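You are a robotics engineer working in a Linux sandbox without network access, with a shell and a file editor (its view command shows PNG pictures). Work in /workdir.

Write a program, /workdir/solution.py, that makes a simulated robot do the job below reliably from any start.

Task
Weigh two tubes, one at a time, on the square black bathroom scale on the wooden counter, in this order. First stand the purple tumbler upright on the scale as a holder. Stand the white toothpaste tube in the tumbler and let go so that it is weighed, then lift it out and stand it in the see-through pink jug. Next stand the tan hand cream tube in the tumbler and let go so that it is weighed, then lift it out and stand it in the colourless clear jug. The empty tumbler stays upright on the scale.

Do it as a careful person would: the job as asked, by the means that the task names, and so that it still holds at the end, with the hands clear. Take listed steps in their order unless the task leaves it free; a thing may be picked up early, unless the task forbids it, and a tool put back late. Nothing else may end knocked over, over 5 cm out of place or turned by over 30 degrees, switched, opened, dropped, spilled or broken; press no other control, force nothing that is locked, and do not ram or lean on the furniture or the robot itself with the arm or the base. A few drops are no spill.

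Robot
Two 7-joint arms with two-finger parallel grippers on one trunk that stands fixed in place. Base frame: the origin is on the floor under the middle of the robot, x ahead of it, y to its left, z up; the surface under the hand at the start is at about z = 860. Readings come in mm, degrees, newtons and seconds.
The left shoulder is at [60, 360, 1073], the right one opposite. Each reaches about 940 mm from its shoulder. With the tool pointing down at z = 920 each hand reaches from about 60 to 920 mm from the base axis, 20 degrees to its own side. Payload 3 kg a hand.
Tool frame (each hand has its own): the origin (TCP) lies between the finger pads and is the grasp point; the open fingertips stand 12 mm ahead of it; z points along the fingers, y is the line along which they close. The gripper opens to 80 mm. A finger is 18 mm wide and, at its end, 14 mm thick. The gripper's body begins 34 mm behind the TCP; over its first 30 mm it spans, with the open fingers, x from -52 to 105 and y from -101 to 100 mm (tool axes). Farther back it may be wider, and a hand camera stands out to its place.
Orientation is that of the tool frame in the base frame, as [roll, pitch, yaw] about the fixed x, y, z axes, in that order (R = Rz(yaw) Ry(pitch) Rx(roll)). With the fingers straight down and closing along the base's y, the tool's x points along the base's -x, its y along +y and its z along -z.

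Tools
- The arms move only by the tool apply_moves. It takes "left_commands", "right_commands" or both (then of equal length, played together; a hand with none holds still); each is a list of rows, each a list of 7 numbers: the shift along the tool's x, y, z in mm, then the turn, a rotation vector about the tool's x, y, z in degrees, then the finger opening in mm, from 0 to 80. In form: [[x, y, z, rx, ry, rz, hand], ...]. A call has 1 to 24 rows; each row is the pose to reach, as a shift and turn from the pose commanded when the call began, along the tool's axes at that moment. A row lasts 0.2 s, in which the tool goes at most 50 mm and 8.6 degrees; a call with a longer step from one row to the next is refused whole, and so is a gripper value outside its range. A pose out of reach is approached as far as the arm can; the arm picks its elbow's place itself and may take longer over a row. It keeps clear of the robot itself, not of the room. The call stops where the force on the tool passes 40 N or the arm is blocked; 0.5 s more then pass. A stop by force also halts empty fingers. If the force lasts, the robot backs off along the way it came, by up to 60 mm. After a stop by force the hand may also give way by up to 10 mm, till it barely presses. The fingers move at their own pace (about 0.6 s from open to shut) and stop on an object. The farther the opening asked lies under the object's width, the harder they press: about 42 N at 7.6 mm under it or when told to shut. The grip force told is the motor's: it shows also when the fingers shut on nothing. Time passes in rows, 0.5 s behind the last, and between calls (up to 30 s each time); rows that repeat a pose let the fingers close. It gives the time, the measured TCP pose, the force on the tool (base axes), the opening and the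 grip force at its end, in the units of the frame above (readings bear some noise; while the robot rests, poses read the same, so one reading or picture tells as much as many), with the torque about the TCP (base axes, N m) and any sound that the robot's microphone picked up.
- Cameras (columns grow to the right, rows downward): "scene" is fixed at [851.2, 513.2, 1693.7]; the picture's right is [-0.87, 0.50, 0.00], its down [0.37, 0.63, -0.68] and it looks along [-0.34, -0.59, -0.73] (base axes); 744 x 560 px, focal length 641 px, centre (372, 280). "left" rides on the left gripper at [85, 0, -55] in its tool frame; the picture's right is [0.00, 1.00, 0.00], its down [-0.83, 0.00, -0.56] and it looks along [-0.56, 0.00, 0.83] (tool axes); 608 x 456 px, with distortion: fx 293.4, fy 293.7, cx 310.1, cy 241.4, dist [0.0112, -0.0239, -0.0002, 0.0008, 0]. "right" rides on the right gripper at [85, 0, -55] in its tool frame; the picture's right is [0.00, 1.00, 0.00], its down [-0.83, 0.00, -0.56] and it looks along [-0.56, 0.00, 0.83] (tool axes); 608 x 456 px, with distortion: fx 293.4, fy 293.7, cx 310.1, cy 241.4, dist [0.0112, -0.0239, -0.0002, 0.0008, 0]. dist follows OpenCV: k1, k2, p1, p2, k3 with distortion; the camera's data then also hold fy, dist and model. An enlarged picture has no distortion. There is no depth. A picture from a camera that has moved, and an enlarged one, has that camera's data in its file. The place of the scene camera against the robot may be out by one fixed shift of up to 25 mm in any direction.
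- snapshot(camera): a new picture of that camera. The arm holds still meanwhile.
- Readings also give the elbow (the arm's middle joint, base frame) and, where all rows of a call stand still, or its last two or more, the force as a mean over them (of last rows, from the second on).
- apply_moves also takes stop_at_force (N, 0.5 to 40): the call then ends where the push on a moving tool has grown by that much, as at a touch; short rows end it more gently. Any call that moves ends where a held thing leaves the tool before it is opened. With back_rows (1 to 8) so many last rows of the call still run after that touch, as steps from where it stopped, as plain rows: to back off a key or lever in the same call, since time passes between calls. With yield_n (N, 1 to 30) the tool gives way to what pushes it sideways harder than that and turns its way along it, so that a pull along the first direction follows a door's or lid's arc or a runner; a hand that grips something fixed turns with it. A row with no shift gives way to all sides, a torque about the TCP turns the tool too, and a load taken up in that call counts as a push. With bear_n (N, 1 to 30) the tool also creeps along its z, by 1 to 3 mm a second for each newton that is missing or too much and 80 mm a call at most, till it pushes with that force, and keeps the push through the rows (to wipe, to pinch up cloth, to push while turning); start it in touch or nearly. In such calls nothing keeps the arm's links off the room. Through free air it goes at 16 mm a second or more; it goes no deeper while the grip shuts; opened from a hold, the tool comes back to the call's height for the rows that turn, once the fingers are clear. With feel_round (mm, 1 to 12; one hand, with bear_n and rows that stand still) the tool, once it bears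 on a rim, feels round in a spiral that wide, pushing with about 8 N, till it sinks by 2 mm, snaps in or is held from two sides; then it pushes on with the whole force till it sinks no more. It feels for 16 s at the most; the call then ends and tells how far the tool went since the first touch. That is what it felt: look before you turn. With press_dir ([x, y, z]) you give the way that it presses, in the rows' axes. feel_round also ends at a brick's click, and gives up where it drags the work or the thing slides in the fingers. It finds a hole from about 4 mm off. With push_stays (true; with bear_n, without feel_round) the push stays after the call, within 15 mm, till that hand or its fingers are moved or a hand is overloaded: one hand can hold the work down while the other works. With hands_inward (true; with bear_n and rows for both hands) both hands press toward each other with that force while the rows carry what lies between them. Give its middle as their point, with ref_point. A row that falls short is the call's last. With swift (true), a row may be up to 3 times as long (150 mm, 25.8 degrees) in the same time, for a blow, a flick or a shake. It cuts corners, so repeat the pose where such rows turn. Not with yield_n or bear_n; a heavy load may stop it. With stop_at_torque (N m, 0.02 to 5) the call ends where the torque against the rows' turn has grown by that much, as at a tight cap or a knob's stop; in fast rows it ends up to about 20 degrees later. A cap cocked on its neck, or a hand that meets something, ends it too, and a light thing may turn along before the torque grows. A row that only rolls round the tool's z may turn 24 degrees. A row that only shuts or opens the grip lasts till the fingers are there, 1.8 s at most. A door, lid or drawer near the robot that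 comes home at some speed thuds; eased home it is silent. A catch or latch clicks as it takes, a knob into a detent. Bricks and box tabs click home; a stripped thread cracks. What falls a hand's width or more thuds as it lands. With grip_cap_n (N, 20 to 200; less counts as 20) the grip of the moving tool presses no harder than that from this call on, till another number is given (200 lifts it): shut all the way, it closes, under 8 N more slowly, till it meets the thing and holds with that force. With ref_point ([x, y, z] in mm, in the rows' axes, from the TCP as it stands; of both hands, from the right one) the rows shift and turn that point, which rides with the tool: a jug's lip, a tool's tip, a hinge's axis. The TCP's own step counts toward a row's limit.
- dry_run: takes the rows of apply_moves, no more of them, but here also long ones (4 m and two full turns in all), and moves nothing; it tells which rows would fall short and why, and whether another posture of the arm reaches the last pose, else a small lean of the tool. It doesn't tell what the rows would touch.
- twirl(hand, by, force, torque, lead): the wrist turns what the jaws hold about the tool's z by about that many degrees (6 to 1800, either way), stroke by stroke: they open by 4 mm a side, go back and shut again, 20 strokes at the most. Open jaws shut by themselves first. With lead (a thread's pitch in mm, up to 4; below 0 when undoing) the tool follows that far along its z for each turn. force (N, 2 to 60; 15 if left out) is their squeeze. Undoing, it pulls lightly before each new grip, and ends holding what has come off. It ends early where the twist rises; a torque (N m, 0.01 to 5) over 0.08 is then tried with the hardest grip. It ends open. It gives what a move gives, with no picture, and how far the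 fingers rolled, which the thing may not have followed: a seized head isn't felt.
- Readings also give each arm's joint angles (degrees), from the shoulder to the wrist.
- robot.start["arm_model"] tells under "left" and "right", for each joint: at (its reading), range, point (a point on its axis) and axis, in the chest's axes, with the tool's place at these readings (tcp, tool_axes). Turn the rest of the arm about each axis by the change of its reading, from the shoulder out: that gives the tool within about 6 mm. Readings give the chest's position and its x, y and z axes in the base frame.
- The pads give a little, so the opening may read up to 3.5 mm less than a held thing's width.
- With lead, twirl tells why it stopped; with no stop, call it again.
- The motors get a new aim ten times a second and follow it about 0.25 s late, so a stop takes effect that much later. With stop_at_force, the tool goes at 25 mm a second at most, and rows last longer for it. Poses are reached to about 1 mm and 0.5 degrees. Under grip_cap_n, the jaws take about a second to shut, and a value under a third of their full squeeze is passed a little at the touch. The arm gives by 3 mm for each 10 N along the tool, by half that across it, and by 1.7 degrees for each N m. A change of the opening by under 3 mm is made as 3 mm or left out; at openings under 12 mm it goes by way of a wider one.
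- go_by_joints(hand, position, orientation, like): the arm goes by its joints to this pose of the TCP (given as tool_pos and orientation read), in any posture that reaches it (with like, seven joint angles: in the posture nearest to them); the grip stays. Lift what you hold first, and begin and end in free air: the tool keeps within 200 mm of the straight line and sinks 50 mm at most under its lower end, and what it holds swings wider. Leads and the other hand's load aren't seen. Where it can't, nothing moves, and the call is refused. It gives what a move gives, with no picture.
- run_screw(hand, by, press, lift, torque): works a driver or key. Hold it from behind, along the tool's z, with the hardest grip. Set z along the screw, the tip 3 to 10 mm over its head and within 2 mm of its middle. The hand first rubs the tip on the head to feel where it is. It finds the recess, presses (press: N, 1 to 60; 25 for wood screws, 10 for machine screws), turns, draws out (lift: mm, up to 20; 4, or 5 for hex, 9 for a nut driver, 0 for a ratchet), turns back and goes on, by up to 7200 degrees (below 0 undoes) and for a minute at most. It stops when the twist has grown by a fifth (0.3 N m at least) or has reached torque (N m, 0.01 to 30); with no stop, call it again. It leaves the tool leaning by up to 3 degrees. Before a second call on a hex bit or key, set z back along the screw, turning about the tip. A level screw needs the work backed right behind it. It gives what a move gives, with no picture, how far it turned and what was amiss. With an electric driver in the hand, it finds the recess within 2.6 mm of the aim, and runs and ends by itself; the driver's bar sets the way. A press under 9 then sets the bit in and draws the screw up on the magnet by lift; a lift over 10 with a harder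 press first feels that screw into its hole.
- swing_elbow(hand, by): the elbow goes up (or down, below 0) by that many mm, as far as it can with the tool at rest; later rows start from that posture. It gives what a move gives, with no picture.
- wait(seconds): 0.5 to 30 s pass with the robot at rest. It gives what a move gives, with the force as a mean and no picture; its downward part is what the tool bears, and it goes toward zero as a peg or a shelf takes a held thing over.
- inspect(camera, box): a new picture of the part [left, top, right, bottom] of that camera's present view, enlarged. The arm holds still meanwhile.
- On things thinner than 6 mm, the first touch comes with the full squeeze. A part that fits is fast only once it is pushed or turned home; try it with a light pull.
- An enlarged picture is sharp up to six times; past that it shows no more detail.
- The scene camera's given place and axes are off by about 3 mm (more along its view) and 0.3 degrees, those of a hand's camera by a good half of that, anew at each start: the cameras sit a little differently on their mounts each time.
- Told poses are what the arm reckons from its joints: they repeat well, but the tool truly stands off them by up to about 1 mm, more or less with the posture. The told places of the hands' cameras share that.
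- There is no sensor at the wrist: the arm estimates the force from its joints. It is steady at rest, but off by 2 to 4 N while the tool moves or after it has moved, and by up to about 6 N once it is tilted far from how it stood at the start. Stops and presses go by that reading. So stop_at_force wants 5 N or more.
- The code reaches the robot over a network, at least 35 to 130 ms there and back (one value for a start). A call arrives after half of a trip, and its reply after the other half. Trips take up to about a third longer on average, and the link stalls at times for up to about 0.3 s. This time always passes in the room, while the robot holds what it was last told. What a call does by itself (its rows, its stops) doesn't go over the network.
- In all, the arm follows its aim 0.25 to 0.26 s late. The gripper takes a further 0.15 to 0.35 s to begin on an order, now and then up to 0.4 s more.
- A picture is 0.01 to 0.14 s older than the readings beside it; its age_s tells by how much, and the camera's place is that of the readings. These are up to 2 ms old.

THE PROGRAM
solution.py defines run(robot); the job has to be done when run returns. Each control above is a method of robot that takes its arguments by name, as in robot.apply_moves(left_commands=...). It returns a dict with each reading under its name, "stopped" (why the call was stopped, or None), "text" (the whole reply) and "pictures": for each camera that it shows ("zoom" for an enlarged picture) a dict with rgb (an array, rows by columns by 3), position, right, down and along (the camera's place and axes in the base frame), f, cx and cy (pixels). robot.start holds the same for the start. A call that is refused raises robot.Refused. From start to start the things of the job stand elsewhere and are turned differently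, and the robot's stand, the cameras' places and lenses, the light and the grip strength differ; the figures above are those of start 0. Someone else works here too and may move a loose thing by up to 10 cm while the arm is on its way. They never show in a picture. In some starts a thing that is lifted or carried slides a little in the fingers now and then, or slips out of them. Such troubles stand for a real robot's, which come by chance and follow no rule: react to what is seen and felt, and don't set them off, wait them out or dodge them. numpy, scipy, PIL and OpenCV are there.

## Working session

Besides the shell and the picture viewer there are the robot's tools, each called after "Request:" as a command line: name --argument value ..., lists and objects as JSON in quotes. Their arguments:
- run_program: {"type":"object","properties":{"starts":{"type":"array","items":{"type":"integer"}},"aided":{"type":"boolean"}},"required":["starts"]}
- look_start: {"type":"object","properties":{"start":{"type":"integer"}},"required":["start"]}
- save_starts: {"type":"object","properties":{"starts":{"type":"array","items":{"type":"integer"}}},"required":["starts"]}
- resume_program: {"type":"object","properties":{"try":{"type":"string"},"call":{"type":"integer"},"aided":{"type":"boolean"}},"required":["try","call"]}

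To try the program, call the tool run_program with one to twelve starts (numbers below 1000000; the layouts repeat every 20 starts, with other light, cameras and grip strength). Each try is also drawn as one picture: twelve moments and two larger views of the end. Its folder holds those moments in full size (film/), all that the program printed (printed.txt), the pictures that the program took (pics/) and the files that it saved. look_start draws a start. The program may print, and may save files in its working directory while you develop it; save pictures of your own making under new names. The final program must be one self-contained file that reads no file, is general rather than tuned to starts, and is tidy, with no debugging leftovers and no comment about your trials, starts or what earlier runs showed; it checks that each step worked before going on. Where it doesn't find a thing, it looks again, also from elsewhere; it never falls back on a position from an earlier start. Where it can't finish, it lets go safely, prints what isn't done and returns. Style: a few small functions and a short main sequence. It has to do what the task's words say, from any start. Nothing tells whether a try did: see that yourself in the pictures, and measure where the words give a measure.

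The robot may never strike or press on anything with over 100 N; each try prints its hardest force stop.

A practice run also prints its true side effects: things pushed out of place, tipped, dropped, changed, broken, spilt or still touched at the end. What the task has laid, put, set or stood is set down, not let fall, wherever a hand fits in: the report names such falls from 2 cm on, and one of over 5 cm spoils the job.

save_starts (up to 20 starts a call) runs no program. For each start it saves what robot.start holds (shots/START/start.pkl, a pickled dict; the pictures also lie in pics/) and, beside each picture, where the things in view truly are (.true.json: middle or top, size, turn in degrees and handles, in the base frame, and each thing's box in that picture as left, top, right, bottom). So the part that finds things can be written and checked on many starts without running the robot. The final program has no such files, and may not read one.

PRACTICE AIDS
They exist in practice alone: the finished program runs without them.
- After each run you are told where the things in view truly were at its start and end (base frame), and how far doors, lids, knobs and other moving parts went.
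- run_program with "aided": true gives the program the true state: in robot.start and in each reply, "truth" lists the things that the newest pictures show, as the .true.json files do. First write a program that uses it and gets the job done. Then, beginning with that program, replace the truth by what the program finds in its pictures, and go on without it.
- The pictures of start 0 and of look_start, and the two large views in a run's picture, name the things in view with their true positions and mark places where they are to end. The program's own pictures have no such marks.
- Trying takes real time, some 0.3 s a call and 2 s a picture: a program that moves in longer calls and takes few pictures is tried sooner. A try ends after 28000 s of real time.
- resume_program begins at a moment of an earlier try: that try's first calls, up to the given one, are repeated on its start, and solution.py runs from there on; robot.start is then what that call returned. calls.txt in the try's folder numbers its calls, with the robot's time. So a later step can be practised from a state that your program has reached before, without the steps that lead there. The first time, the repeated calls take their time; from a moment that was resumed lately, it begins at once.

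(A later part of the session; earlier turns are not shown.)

View /workdir/view/scene_0.png

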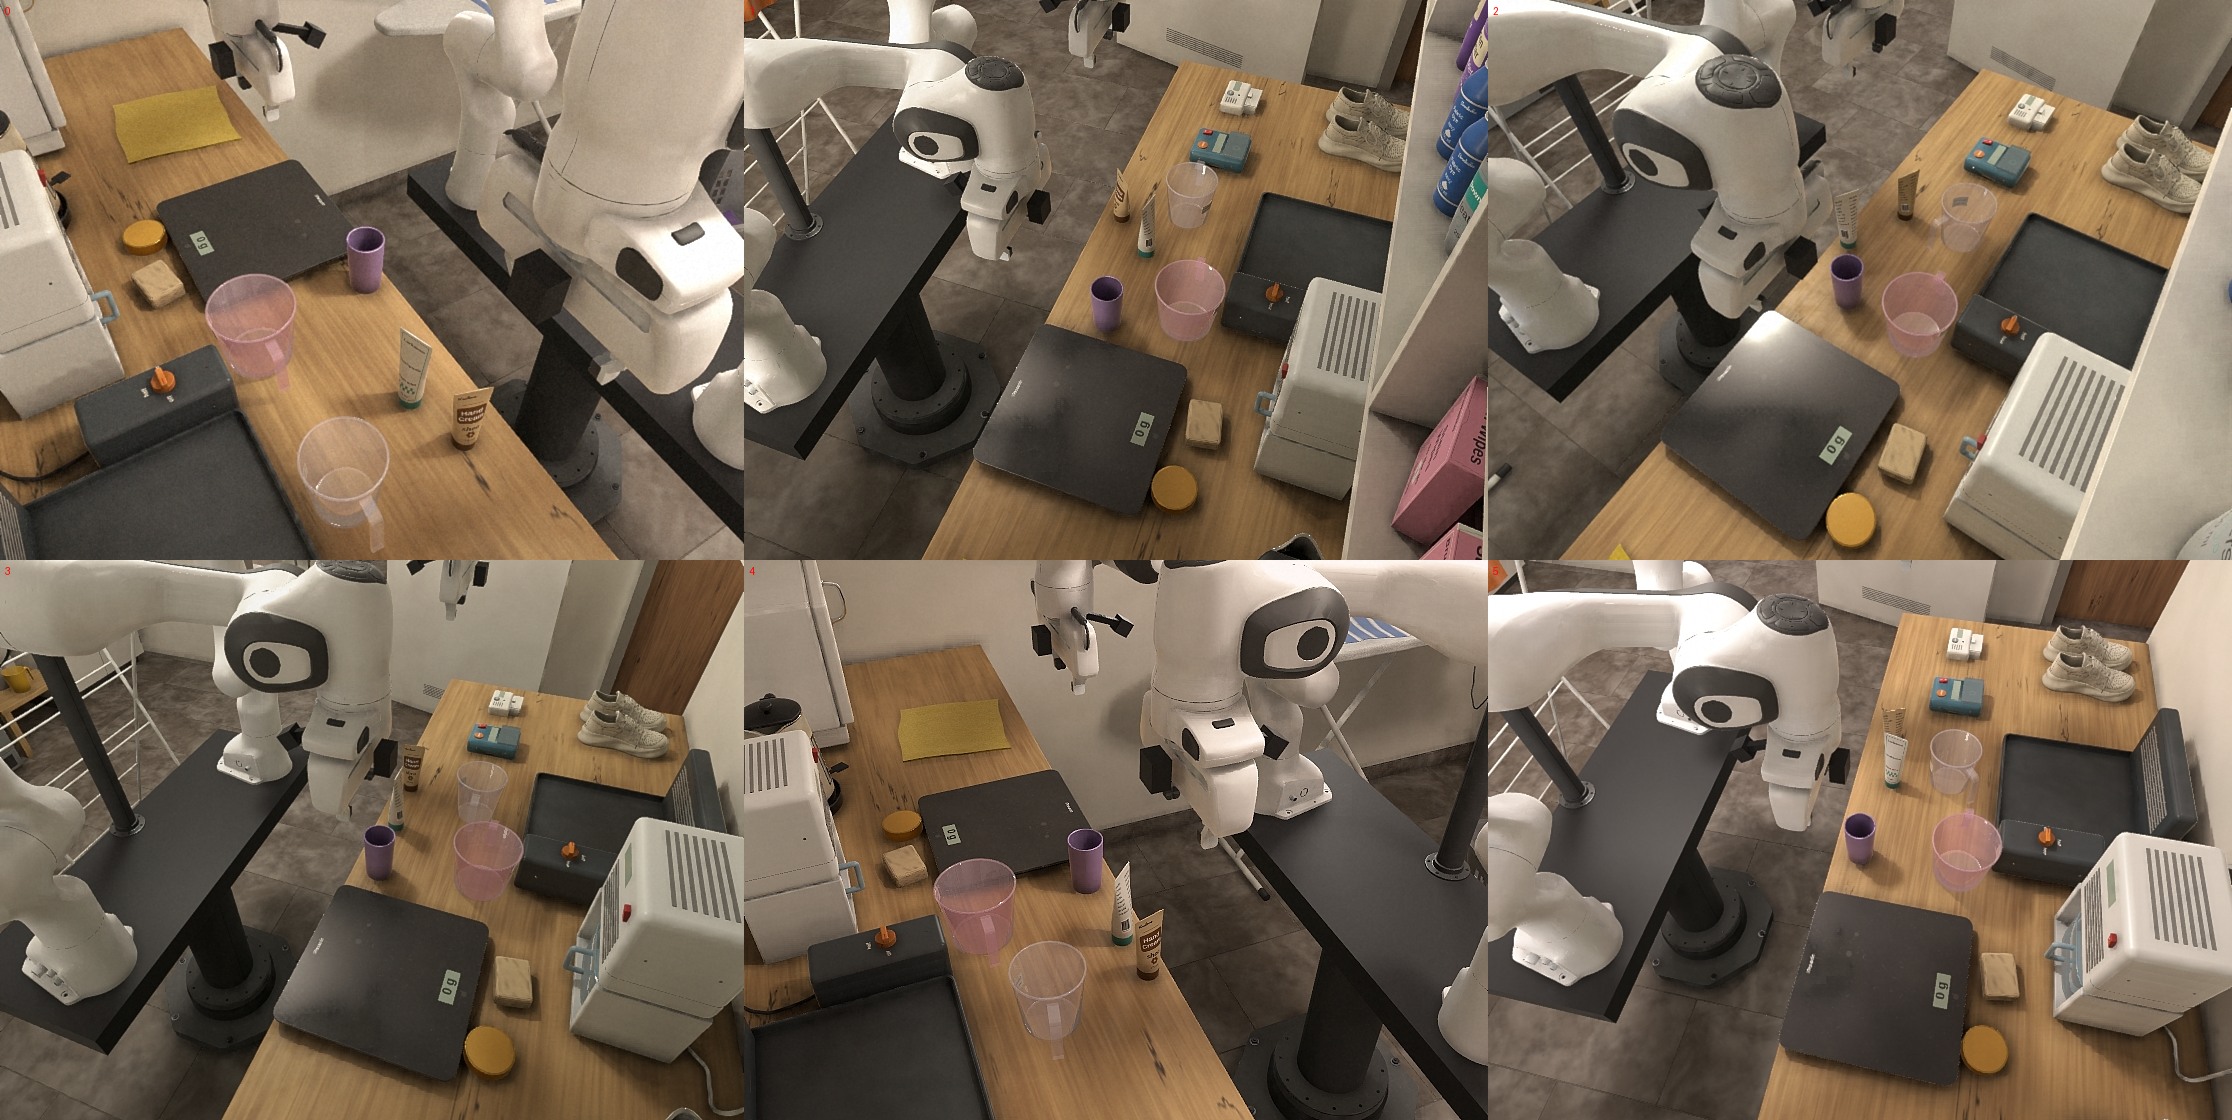

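View /workdir/view/scene_6.png

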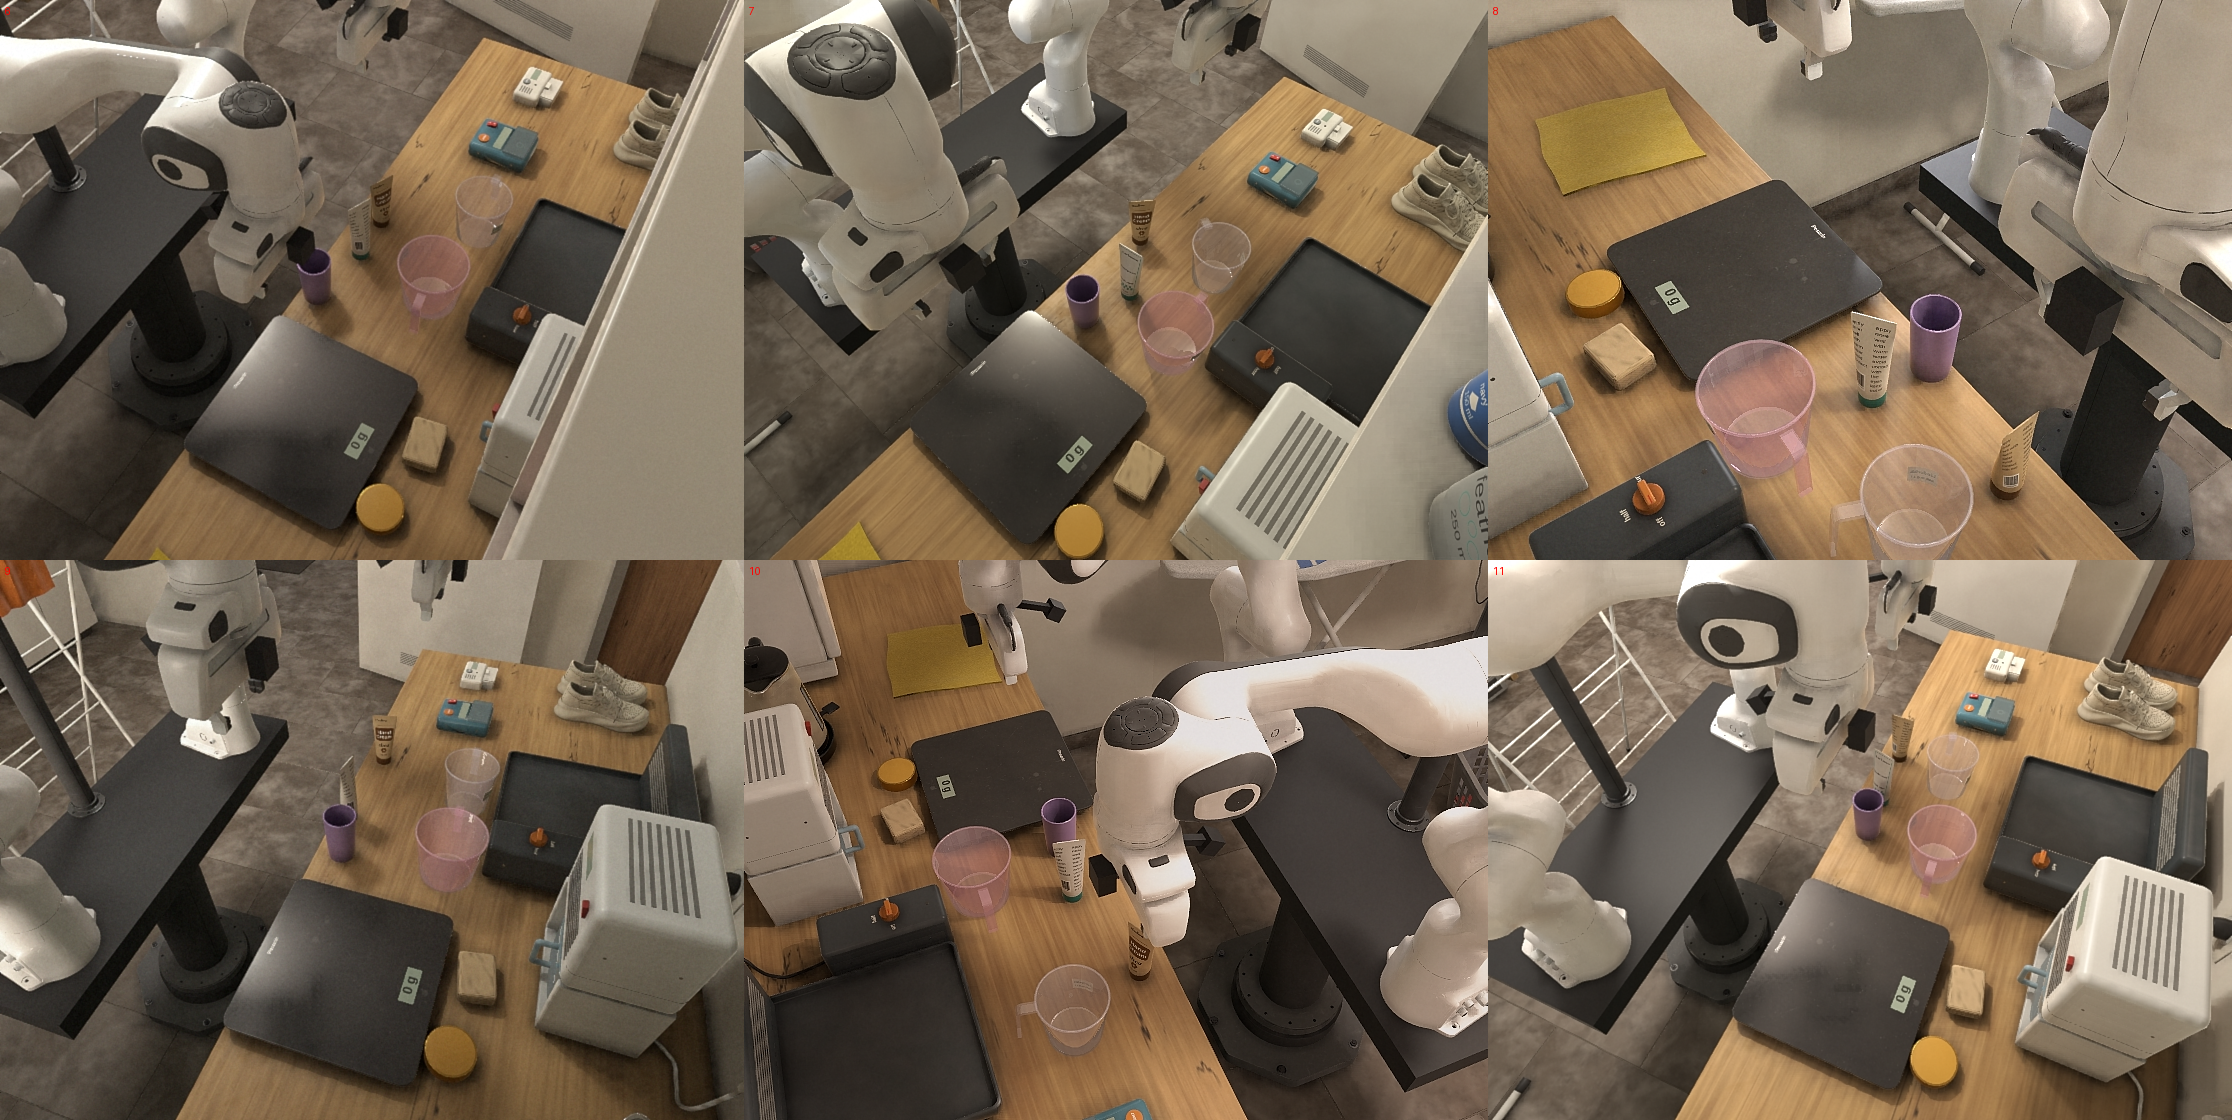

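View /workdir/view/scene_12.png

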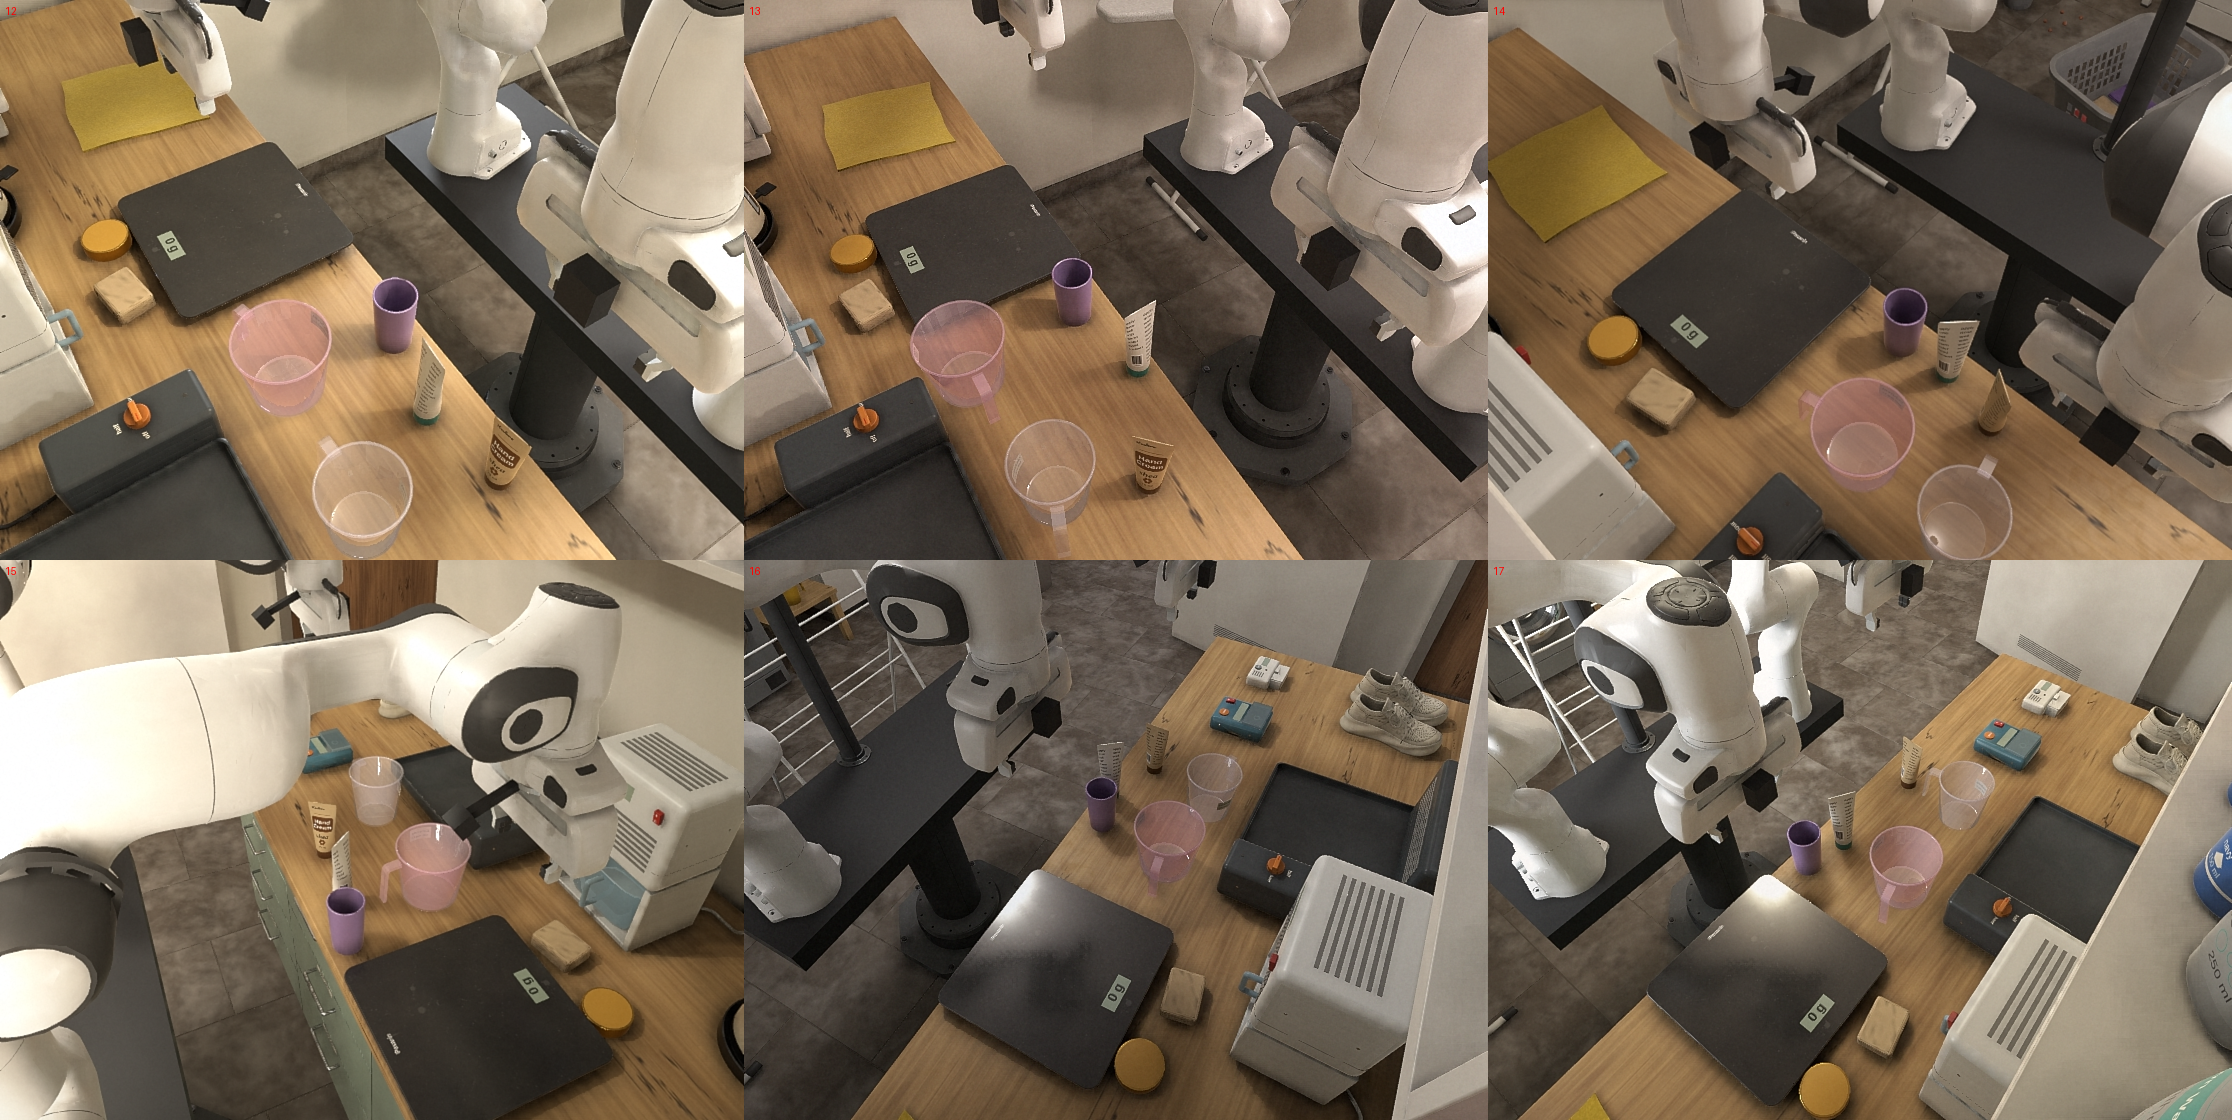

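View /workdir/view/left_0.png

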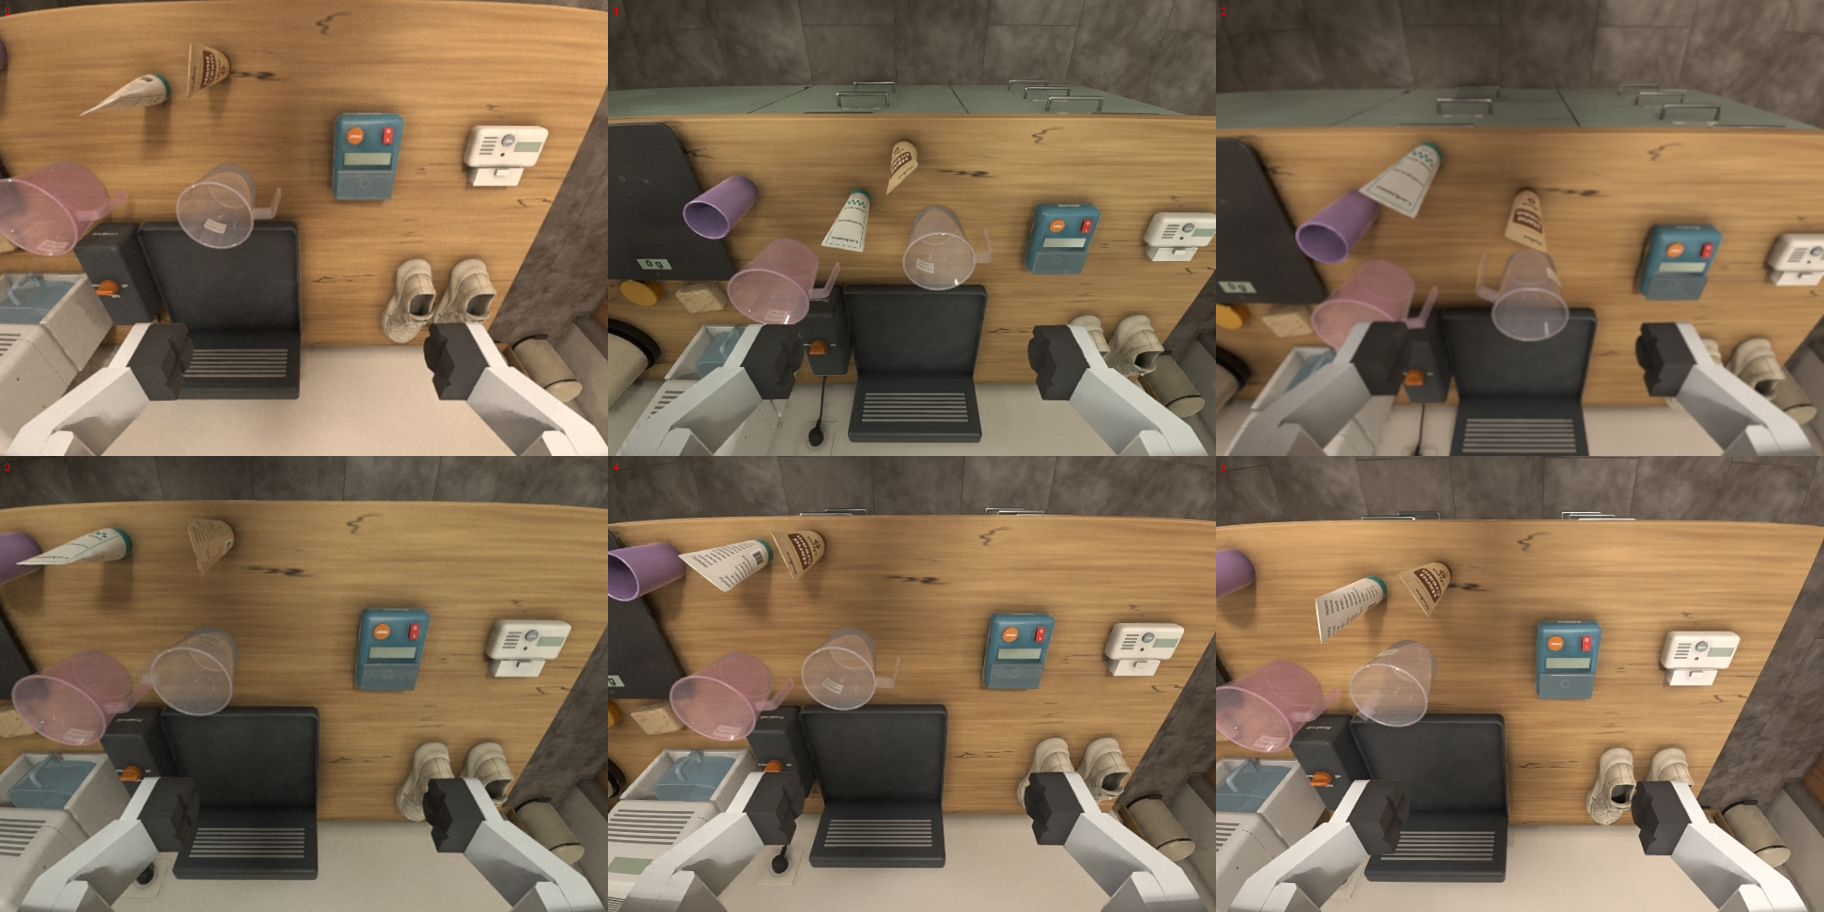

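View /workdir/view/right_6.png

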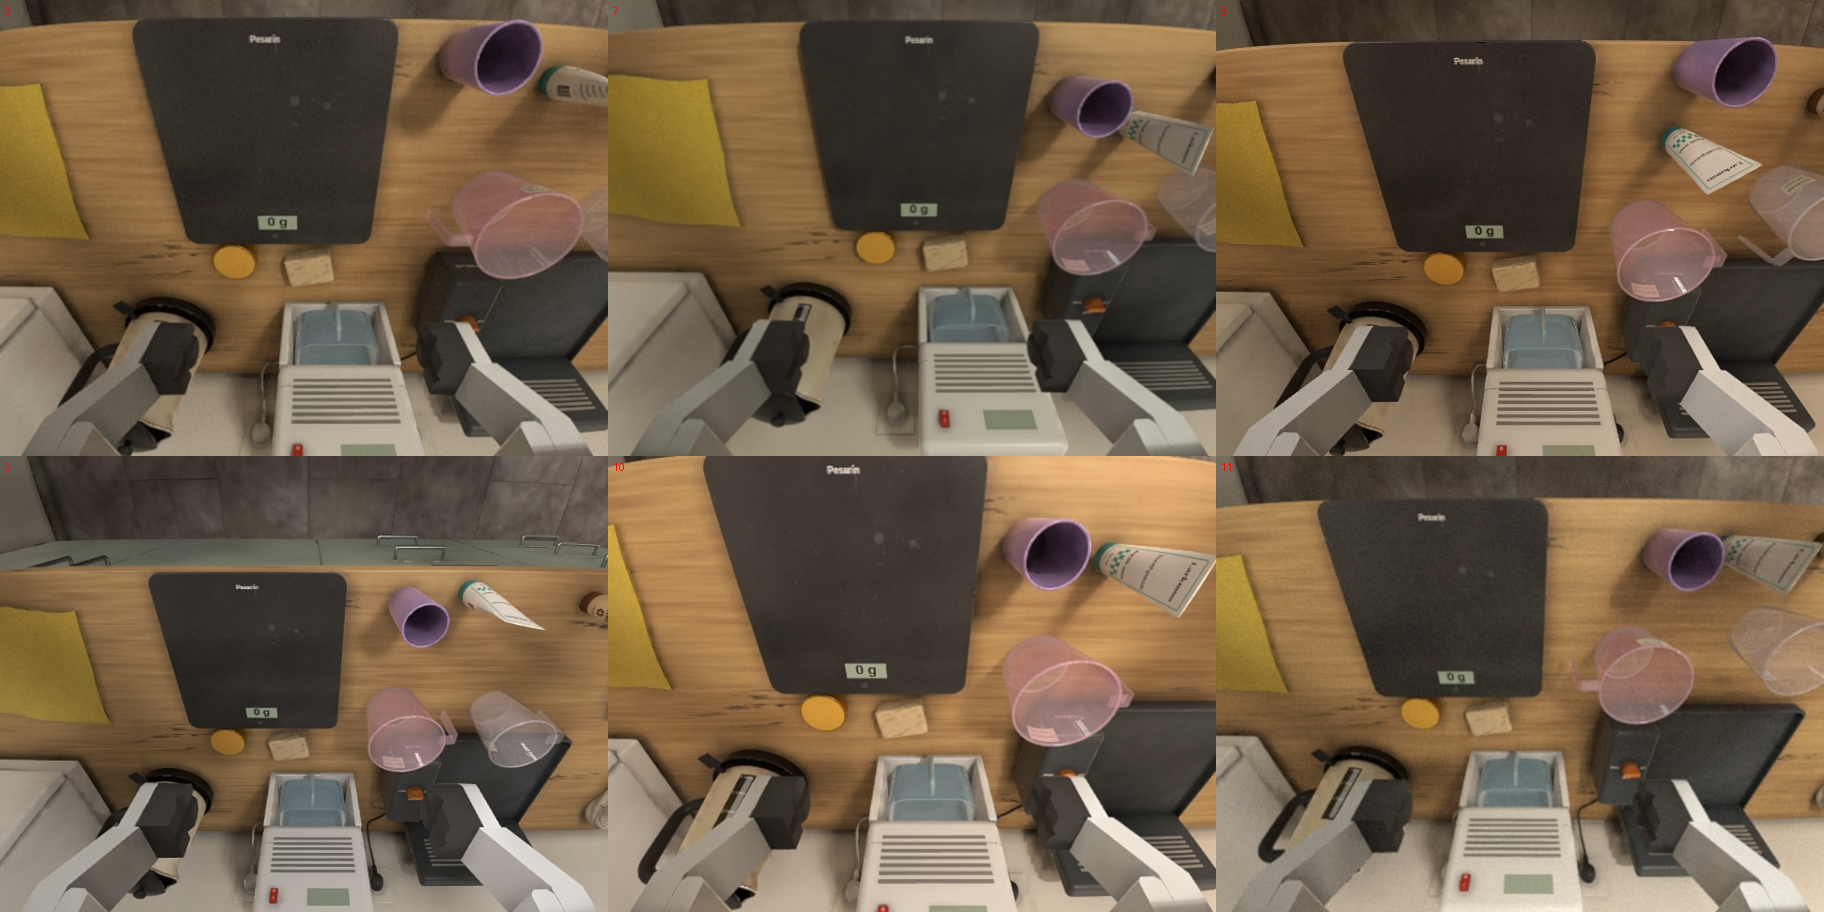

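```bash
cd /workdir; cat > dev/lib0.py <<'E'
import numpy as np, pickle, cv2
from scipy.spatial.transform import Rotation as Rot

def frame(yaw, lean=0.0):
    return Rot.from_euler('ZY', [yaw, -lean], degrees=True).as_matrix() @ np.diag([-1., 1., -1.])

class Arm:
    def __init__(s, robot, side, state):
        s.robot, s.side, s.state = robot, side, state
        s.grip = state['last'][side + '_opening']
    def get(s, k): return s.state['last'][s.side + '_' + k]
    @property
    def pos(s): return np.array(s.get('tool_pos'), float)
    @property
    def R(s): return Rot.from_euler('xyz', s.get('orientation'), degrees=True).as_matrix()
    def send(s, rows, **kw):
        r = s.robot.apply_moves(**{s.side + '_commands': [[float(v) for v in row] for row in rows]}, **kw)
        s.state['last'] = r
        return r
    def move(s, pos, R=None, step=35., turn=7., **kw):
        pos = np.array(pos, float); R = s.R if R is None else R
        for _ in range(6):
            d = s.R.T @ (pos - s.pos); w = Rot.from_matrix(s.R.T @ R).as_rotvec(degrees=True)
            n = max(1, int(np.ceil(max(np.linalg.norm(d) / step, np.linalg.norm(w) / turn))))
            m = min(n, 24)
            r = s.send([[*(d * (i + 1) / n), *(w * (i + 1) / n), s.grip] for i in range(m)], **kw)
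            if r['stopped'] or m == n: break
        return r
    def jaws(s, o, **kw):
        s.grip = o
        return s.send([[0, 0, 0, 0, 0, 0, o]] * 2, **kw)

def project(p, X):
    d = np.asarray(X, float) - p['position']
    x, y, z = d @ p['right'], d @ p['down'], d @ p['along']
    x, y = x / z, y / z
    if p.get('dist') is not None:
        k1, k2, p1, p2, k3 = p['dist']; r2 = x * x + y * y
        g = 1 + r2 * (k1 + r2 * (k2 + r2 * k3))
        x, y = x * g + 2 * p1 * x * y + p2 * (r2 + 2 * x * x), y * g + p1 * (r2 + 2 * y * y) + 2 * p2 * x * y
    return np.stack([p['cx'] + p['f'] * x, p['cy'] + p.get('fy', p['f']) * y], -1)
E
cat dev/lib0.py > solution.py; cat >> solution.py <<'E'

def run(robot):
    st = {'last': robot.start}
    L, Rr = Arm(robot, 'left', st), Arm(robot, 'right', st)
    T = {t['name'] + (str(int(t['size'][1])) if t['name']=='water mug' else ''): t for t in robot.start['truth']}
    print(list(T))
    log = []
    def zoom(cam, X, half, tag):
        r = robot.snapshot(camera=cam); p = r['pictures'][cam]
        u, v = project(p, X); h = half * p['f'] / ((np.array(X) - p['position']) @ p['along'])
        H, W = p['rgb'].shape[:2]
        box = [int(max(0, u - h)), int(max(0, v - h)), int(min(W, u + h)), int(min(H, v + h))]
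        z = robot.inspect(camera=cam, box=box)
        print(tag, box, {k: (v if k != 'rgb' else v.shape) for k, v in z['pictures']['zoom'].items()}, list(z.keys()))
        log.append((tag, p, z['pictures']['zoom'], {k: v for k, v in st['last'].items() if k != 'pictures'}))
    r = robot.dry_run(left_commands=[[-400, -400, 200, 0, 0, 0, 80]])
    print({k: v for k, v in r.items() if k != 'pictures'})
    r = robot.dry_run(left_commands=[[0, -100, 100, 0, 0, 0, 80]])
    print({k: v for k, v in r.items() if k != 'pictures'})
    r = robot.dry_run(left_commands=[[0, 0, 0, 0, 0, 90, 80], [0, 0, 0, 0, 0, 170, 80], [0, 0, 0, 0, 0, 200, 80]])
    print(r['text'])
    r = robot.dry_run(left_commands=[[0, 0, 0, 0, 0, -90, 80], [0, 0, 0, 0, 0, -170, 80], [0, 0, 0, 0, 0, -200, 80]])
    print(r['text'])
    r = L.move([380, 150, 1100], frame(0, 20))
    print(r['text']); print(list(r['pictures']), list(r.keys()))
    for n in ['toothpaste tube', 'hand cream tube']:
        zoom('left', T[n]['centre'], 90, n)
    zoom('left', T['water mug105']['centre'], 100, 'clear')
    r = Rr.move([370, -130, 1060], frame(0, 25))
    zoom('right', T['tumbler']['centre'], 80, 'tumbler')
    zoom('right', T['water mug125']['centre'], 110, 'pink')
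    # the hands look at one another
    r = Rr.move([480, -150, 1200], frame(0, 0))
    r = L.move([480, 150, 1200], frame(-90, 55))
    print(r['text'])
    zoom('left', Rr.pos + [0, 0, 60], 150, 'hand side')
    r = Rr.move([480, -150, 1200], frame(90, 0))
    print(r['text'])
    zoom('left', Rr.pos + [0, 0, 60], 150, 'hand back')
    zoom('left', Rr.pos + [0, 0, 10], 65, 'hand fingers')
    r = Rr.jaws(0); print(r['text'])
    zoom('left', Rr.pos + [0, 0, 10], 65, 'hand fingers shut')
    r = Rr.move([480, -150, 1200], frame(0, 0))
    zoom('left', Rr.pos + [0, 0, 10], 65, 'hand fingers side')
    pickle.dump(log, open('log.pkl', 'wb'))
E
```

```text
(no output)
```

Request:
run_program --starts '[0]' --aided true

```text
start 0: the program ran to its end; ended at 22 s after 31 calls; force stops 0; side effects: none; picture: runs/002_start0/film.png
truly, at the start (base frame, mm): tumbler middle [481.0, -139.0, 912.0], turned 87.0 degrees; bathroom scale pan top [572.0, -350.0, 884.0], turned 90.0 degrees; toothpaste tube middle [541.0, 99.0, 935.0], turned 109.0 degrees; water mug middle [700.0, -72.0, 917.0], turned 90.0 degrees; hand cream tube middle [512.0, 193.0, 922.0], turned 163.0 degrees; water mug middle [697.0, 202.0, 917.0], turned 89.0 degrees; dehumidifier switch middle [892.0, -315.0, 1128.0], turned to -0.0 degrees (shut 0.0, open 24.0); bathroom scale middle [590.0, -350.0, 872.0], turned 90.0 degrees; polishing pad middle [795.0, -300.0, 875.0]; label printer print button middle [600.0, 388.0, 901.0], slid to -0.0 (shut 0.0, open 2.0); label printer switch middle [600.0, 435.0, 903.0], turned to 0.0 degrees (shut 0.0, open 24.0); open beeswax tin middle [780.0, -430.0, 871.0], turned -90.0 degrees; label printer tape lid middle [676.0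, 410.0, 905.0], turned to -0.0 degrees (shut 0.0, open 100.0); dehumidifier middle [970.0, -250.0, 1012.0], turned -90.0 degrees; shoe dryer timer middle [850.0, -40.0, 958.0], turned to 0.0 degrees (shut 0.0, open 180.0); label printer middle [640.0, 410.0, 880.0], turned -90.0 degrees
truly, at the end (base frame, mm): tumbler middle [481.0, -139.0, 912.0], turned 87.0 degrees; bathroom scale pan top [572.0, -350.0, 884.0], turned 90.0 degrees; toothpaste tube middle [541.0, 99.0, 935.0], turned 109.0 degrees; water mug middle [700.0, -72.0, 917.0], turned 90.0 degrees; hand cream tube middle [512.0, 193.0, 922.0], turned 163.0 degrees; water mug middle [697.0, 202.0, 917.0], turned 89.0 degrees; bathroom scale middle [590.0, -350.0, 872.0], turned 90.0 degrees; label printer tape lid middle [676.0, 410.0, 905.0], turned to -0.0 degrees (shut 0.0, open 100.0); label printer middle [640.0, 410.0, 880.0], turned -90.0 degrees; dehumidifier switch middle [892.0, -315.0, 1128.0], turned to -0.0 degrees (shut 0.0, open 24.0)
truly, parts that move: dehumidifier switch turns from 0 (shut) to 24 (open) degrees: -0 at the start, -0 to -0 on the way, -0 at the end; label printer print button slides from 0 (shut) to 2 (open) mm: -0 at the start, -0 to -0 on the way, -0 at the end; label printer switch turns from 0 (shut) to 24 (open) degrees: 0 at the start, 0 to 0 on the way, 0 at the end; label printer tape lid turns from 0 (shut) to 100 (open) degrees: -0 at the start, -0 to -0 on the way, -0 at the end; shoe dryer timer turns from 0 (shut) to 180 (open) degrees: 0 at the start, 0 to 0 on the way, 0 at the end
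n: [-0.1, -0.1, 1072.8]
chest axes: [[1.0, 0.0, 0.0001], [0.0, 1.0, 0.0], [-0.0001, 0.0, 1.0]]
hand back [196, 207, 420, 431] {'position': array([ 480.3,  244.1, 1162.4]), 'right': array([1.0e+00, 2.6e-03, 8.0e-04]), 'down': array([-8.000e-04, -1.530e-02,  9.999e-01]), 'along': array([ 0.0026, -0.9999, -0.0153]), 'f': 594.6, 'cx': 308.6, 'cy': 69.6, 'age_s': 0.094, 'rgb': (454, 608, 3)} ['stopped', 'text', '2.03 times; it has an f, cx and cy of its own', 'truth', 'pictures']
hand fingers [260, 233, 357, 330] {'position': array([ 480.3,  244.1, 1162.4]), 'right': array([1.0e+00, 2.6e-03, 8.0e-04]), 'down': array([-8.000e-04, -1.530e-02,  9.999e-01]), 'along': array([ 0.0026, -0.9999, -0.0153]), 'f': 1376.6, 'cx': 311.4, 'cy': 39.1, 'age_s': 0.083, 'rgb': (454, 608, 3)} ['stopped', 'text', '4.69 times; it has an f, cx and cy of its own', 'truth', 'pictures']
time: 18.4
left_tool_pos: [480.4, 150.1, 1199.6]
left_orientation: [179.9, 54.9, 90.1]
left_contact_force: [-3.6, 4.4, 0.8]
left_mean force: [-3.72, 4.41, 0.92]
left_ft_torque: [-0.29, 0.36, 0.46]
left_opening: 80.0
left_gripper_force: 0.0
left_joint angles: [73.2, -43.1, -51.2, 138.5, 22.7, 48.0, -78.5]
left_elbow: [69.9, 549.0, 1339.0]
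right_tool_pos: [480.1, -149.9, 1200.3]
right_orientation: [-180.0, -0.1, -90.1]
right_contact_force: [-1.4, 0.0, -0.3]
right_mean force: [-1.39, 0.14, -0.38]
right_ft_torque: [0.0, -0.2, 0.0]
right_opening: 0.0
right_gripper_force: 32.5
right_joint angles: [22.9, -16.5, 3.2, 117.5, 0.9, 79.1, -64.1]
right_elbow: [47.8, -359.9, 1399.0]
right joints allow a turn about the tool's z of: [190.0, -150.0]
chest position: [0.0, -0.1, 1072.8]
chest axes: [[1.0, 0.0, 0.0], [0.0, 1.0, 0.0], [0.0, 0.0, 1.0]]
hand fingers shut [260, 233, 357, 330] {'position': array([ 480.3,  244.1, 1162.4]), 'right': array([1.0e+00, 2.6e-03, 8.0e-04]), 'down': array([-8.000e-04, -1.530e-02,  9.999e-01]), 'along': array([ 0.0026, -0.9999, -0.0153]), 'f': 1376.6, 'cx': 311.4, 'cy': 39.1, 'age_s': 0.094, 'rgb': (454, 608, 3)} ['stopped', 'text', '4.69 times; it has an f, cx and cy of its own', 'truth', 'pictures']
hand fingers side [260, 233, 357, 330] {'position': array([ 480.3,  244.1, 1162.4]), 'right': array([1.0e+00, 2.6e-03, 8.0e-04]), 'down': array([-8.000e-04, -1.530e-02,  9.999e-01]), 'along': array([ 0.0026, -0.9999, -0.0153]), 'f': 1376.6, 'cx': 311.4, 'cy': 39.1, 'age_s': 0.103, 'rgb': (454, 608, 3)} ['stopped', 'text', '4.69 times; it has an f, cx and cy of its own', 'truth', 'pictures']
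```

```bash
cd /workdir; ls runs/002_start0 runs/002_start0/pics | head -70; head -c 3500 runs/002_start0/printed.txt; cat runs/002_start0/calls.txt | cut -c1-100 | head -12
```

```text
runs/002_start0:
calls.txt
film
film.png
log.pkl
pics
printed.txt
solution.py

runs/002_start0/pics:
000_left.json
000_left.png
000_right.json
000_right.png
000_scene.json
000_scene.png
006_left.json
006_left.png
007_zoom.json
007_zoom.png
008_left.json
008_left.png
009_zoom.json
009_zoom.png
010_left.json
010_left.png
011_zoom.json
011_zoom.png
014_right.json
014_right.png
015_zoom.json
015_zoom.png
016_right.json
016_right.png
017_zoom.json
017_zoom.png
021_left.json
021_left.png
022_zoom.json
022_zoom.png
024_left.json
024_left.png
025_zoom.json
025_zoom.png
026_left.json
026_left.png
027_zoom.json
027_zoom.png
030_left.json
030_left.png
031_zoom.json
031_zoom.png
033_left.json
033_left.png
034_zoom.json
034_zoom.png
['tumbler', 'bathroom scale pan', 'toothpaste tube', 'water mug125', 'hand cream tube', 'water mug105', 'dehumidifier switch', 'bathroom scale', 'polishing pad', 'label printer print button', 'label printer switch', 'open beeswax tin', 'label printer tape lid', 'dehumidifier', 'shoe dryer timer', 'label printer']
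{'stopped': None, 'text': 'left hand would fall short: row 1 (row 1: the arm is stretched; short by 327.0 mm and 0.0 degrees; no clear posture reaches the last pose from here)', 'left hand would fall short': 'row 1 (row 1: the arm is stretched; short by 327.0 mm and 0.0 degrees; no clear posture reaches the last pose from here)', 'truth': [{'name': 'tumbler', 'centre': [481.0, -139.0, 912.0], 'size': [62.0, 60.0, 104.0], 'yaw': 87.0, 'tilt': 0, 'foot_top_z': [860.0, 964.0]}, {'name': 'bathroom scale pan', 'top': [572.0, -350.0, 884.0], 'size': [276.0, 220.0], 'yaw': 90.0}, {'name': 'toothpaste tube', 'centre': [541.0, 99.0, 935.0], 'size': [54.0, 38.0, 150.0], 'yaw': 109.0, 'tilt': 0, 'foot_top_z': [860.0, 1010.0]}, {'name': 'water mug', 'centre': [700.0, -72.0, 917.0], 'size': [164.0, 125.0, 114.0], 'yaw': 90.0, 'tilt': 0, 'foot_top_z': [860.0, 974.0], 'handles': [[700.0, 4.0, 924.0]]}, {'name': 'hand cream tube', 'centre': [512.0, 193.0, 922.0], 'size': [54.0, 38.0, 125.0], 'yaw': 163.0, 'tilt': 0, 'foot_top_z': [860.0, 985.0]}, {'name': 'water mug', 'centre': [697.0, 202.0, 917.0], 'size': [144.0, 105.0, 113.0], 'yaw': 89.0, 'tilt': 0, 'foot_top_z': [860.0, 973.0], 'handles': [[698.0, 268.0, 923.0]]}, {'name': 'dehumidifier switch', 'centre': [892.0, -315.0, 1128.0], 'handles': [[887.0, -315.0, 1133.0]], 'moves': 'turns', 'axis': [0.0, 1.0, 0.0], 'pivot': [894.0, -315.0, 1128.0], 'now': -0.0, 'shut_open': [0.0, 24.0]}, {'name': 'bathroom scale', 'centre': [590.0, -350.0, 872.0], 'size': [300.0, 300.0, 24.0], 'yaw': 90.0, 'tilt': 0, 'foot_top_z': [860.0, 884.0]}, {'name': 'polishing pad', 'centre': [795.0, -300.0, 875.0], 'corners': [[761.0, -267.0, 878.0], [774.0, -342.0, 881.0], [829.0, -333.0, 882.0], [816.0, -258.0, 878.0]], 'top_z': 890.0}, {'name': 'label printer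 print button', 'centre': [600.0, 388.0, 901.0], 'handles': [[600.0, 388.0, 904.0]], 'moves': 'slides', 'axis': [0.0, 0.0, -1.0], 'now': -0.0, 'shut_open': [0.0, 2.0]}, {'name': 'label printer switch', 'centre': [600.0, 435.0, 903.0], 'handles': [[605.0, 435.0, 908.0]], 'moves': 'turns', 'axis': [0.0, 1.0, 0.0], 'pivot': [600.0, 435.0, 901.0], 'now': 0.0, 'shut_open': [0.0, 24.0]}, {'name': 'open beeswax tin', 'centre': [780.0, -430.0, 871.0], 'size': [76.0, 76.0, 22.0], 'yaw': -90.0, 'tilt': 0, 'foot_top_z': [860.0, 882.0]}, {'name': 'label printer tape lid', 'centre': [676.0, 410.0, 905.0], 'handles': [[652.0, 410.0, 906.0]], 'moves': 'turns', 'axis': [0.0, 1.0, 0.0], 'pivot': [702.0, 410.0, 902.0], 'now': -0.0, 'shut_open': [0.0, 100.0]}, {'name': 'dehumidifier', 'centre': [970.0, -250.0, 1012.0], 'size': [200.0, 150.0, 305.0], 'yaw': -90.0, 'tilt': 0, 'foot_top_z': [860.0, 1165.0]}, {'name': 'shoe dryer timer', 'centre': [850.0, -40.0, 958.0], 'handles': [[850.0, -40.0, 964.0]], 'moves': 'turns', 'axis': [0.0, 0.0, -1.0], 'pivot': [850.0, -40.0, 950.0], 'now': 0.0, 'shut_open': [0.0, 180.0]}, {'name': 'label printer', 'centre': [640.0, 410.0, 880.0], 'size': [100.0, 130.0, 40.0], 'yaw': -90.0, 'tilt': 0, 'foot_top_z': [860.0, 900.0]}]}
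{'stopped': None, 'text': 'every row is in reach', 'every row is in reach': '', 'truth': [{'name': 'tumbler', 'centre': [4811 0.1 s dry_run
2 0.2 s dry_run
3 0.4 s dry_run
4 0.5 s dry_run
5 3.1 s apply_moves
6 3.3 s snapshot
7 3.4 s inspect
8 3.6 s snapshot
9 3.7 s inspect
10 3.9 s snapshot
11 4.0 s inspect
12 6.4 s apply_moves
```

```bash
cd /workdir; sed -n 4,9p runs/002_start0/printed.txt | cut -c1-300; cat > dev/mont.py <<'E'
import sys
from PIL import Image
def mont(files,out,cols=3,scale=1.0):
    ims=[Image.open(f).convert('RGB') if isinstance(f,str) else Image.fromarray(f) for f in files]
    w=max(i.size[0] for i in ims);h=max(i.size[1] for i in ims)
    rows=(len(ims)+cols-1)//cols
    M=Image.new('RGB',(w*cols,h*rows))
    for i,im in enumerate(ims): M.paste(im,((i%cols)*w,(i//cols)*h))
    if scale!=1: M=M.resize((int(M.size[0]*scale),int(M.size[1]*scale)),Image.LANCZOS)
    M.save(out)
if __name__=='__main__':
    mont(sys.argv[4:],sys.argv[1],int(sys.argv[2]),float(sys.argv[3]))
E
cd runs/002_start0/pics; python3 ../../../dev/mont.py ../../../view/a.png 3 1 006_left.png 007_zoom.png 009_zoom.png 011_zoom.png 015_zoom.png 017_zoom.png;  python3 ../../../dev/mont.py ../../../view/b.png 3 1 021_left.png 022_zoom.png 025_zoom.png 027_zoom.png 031_zoom.png 034_zoom.png
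```

```text
every row is in reach
left hand would fall short: row 2, 3 (row 2: joint 7 at its end (1 is at the shoulder); short by 0.0 mm and 6.0 degrees; another posture of the arm reaches the last pose)
time: 3.1
left_tool_pos: [379.1, 150.0, 1099.3]
left_orientation: [179.7, 19.9, -180.0]
left_contact_force: [1.5, 0.3, 1.2]
```

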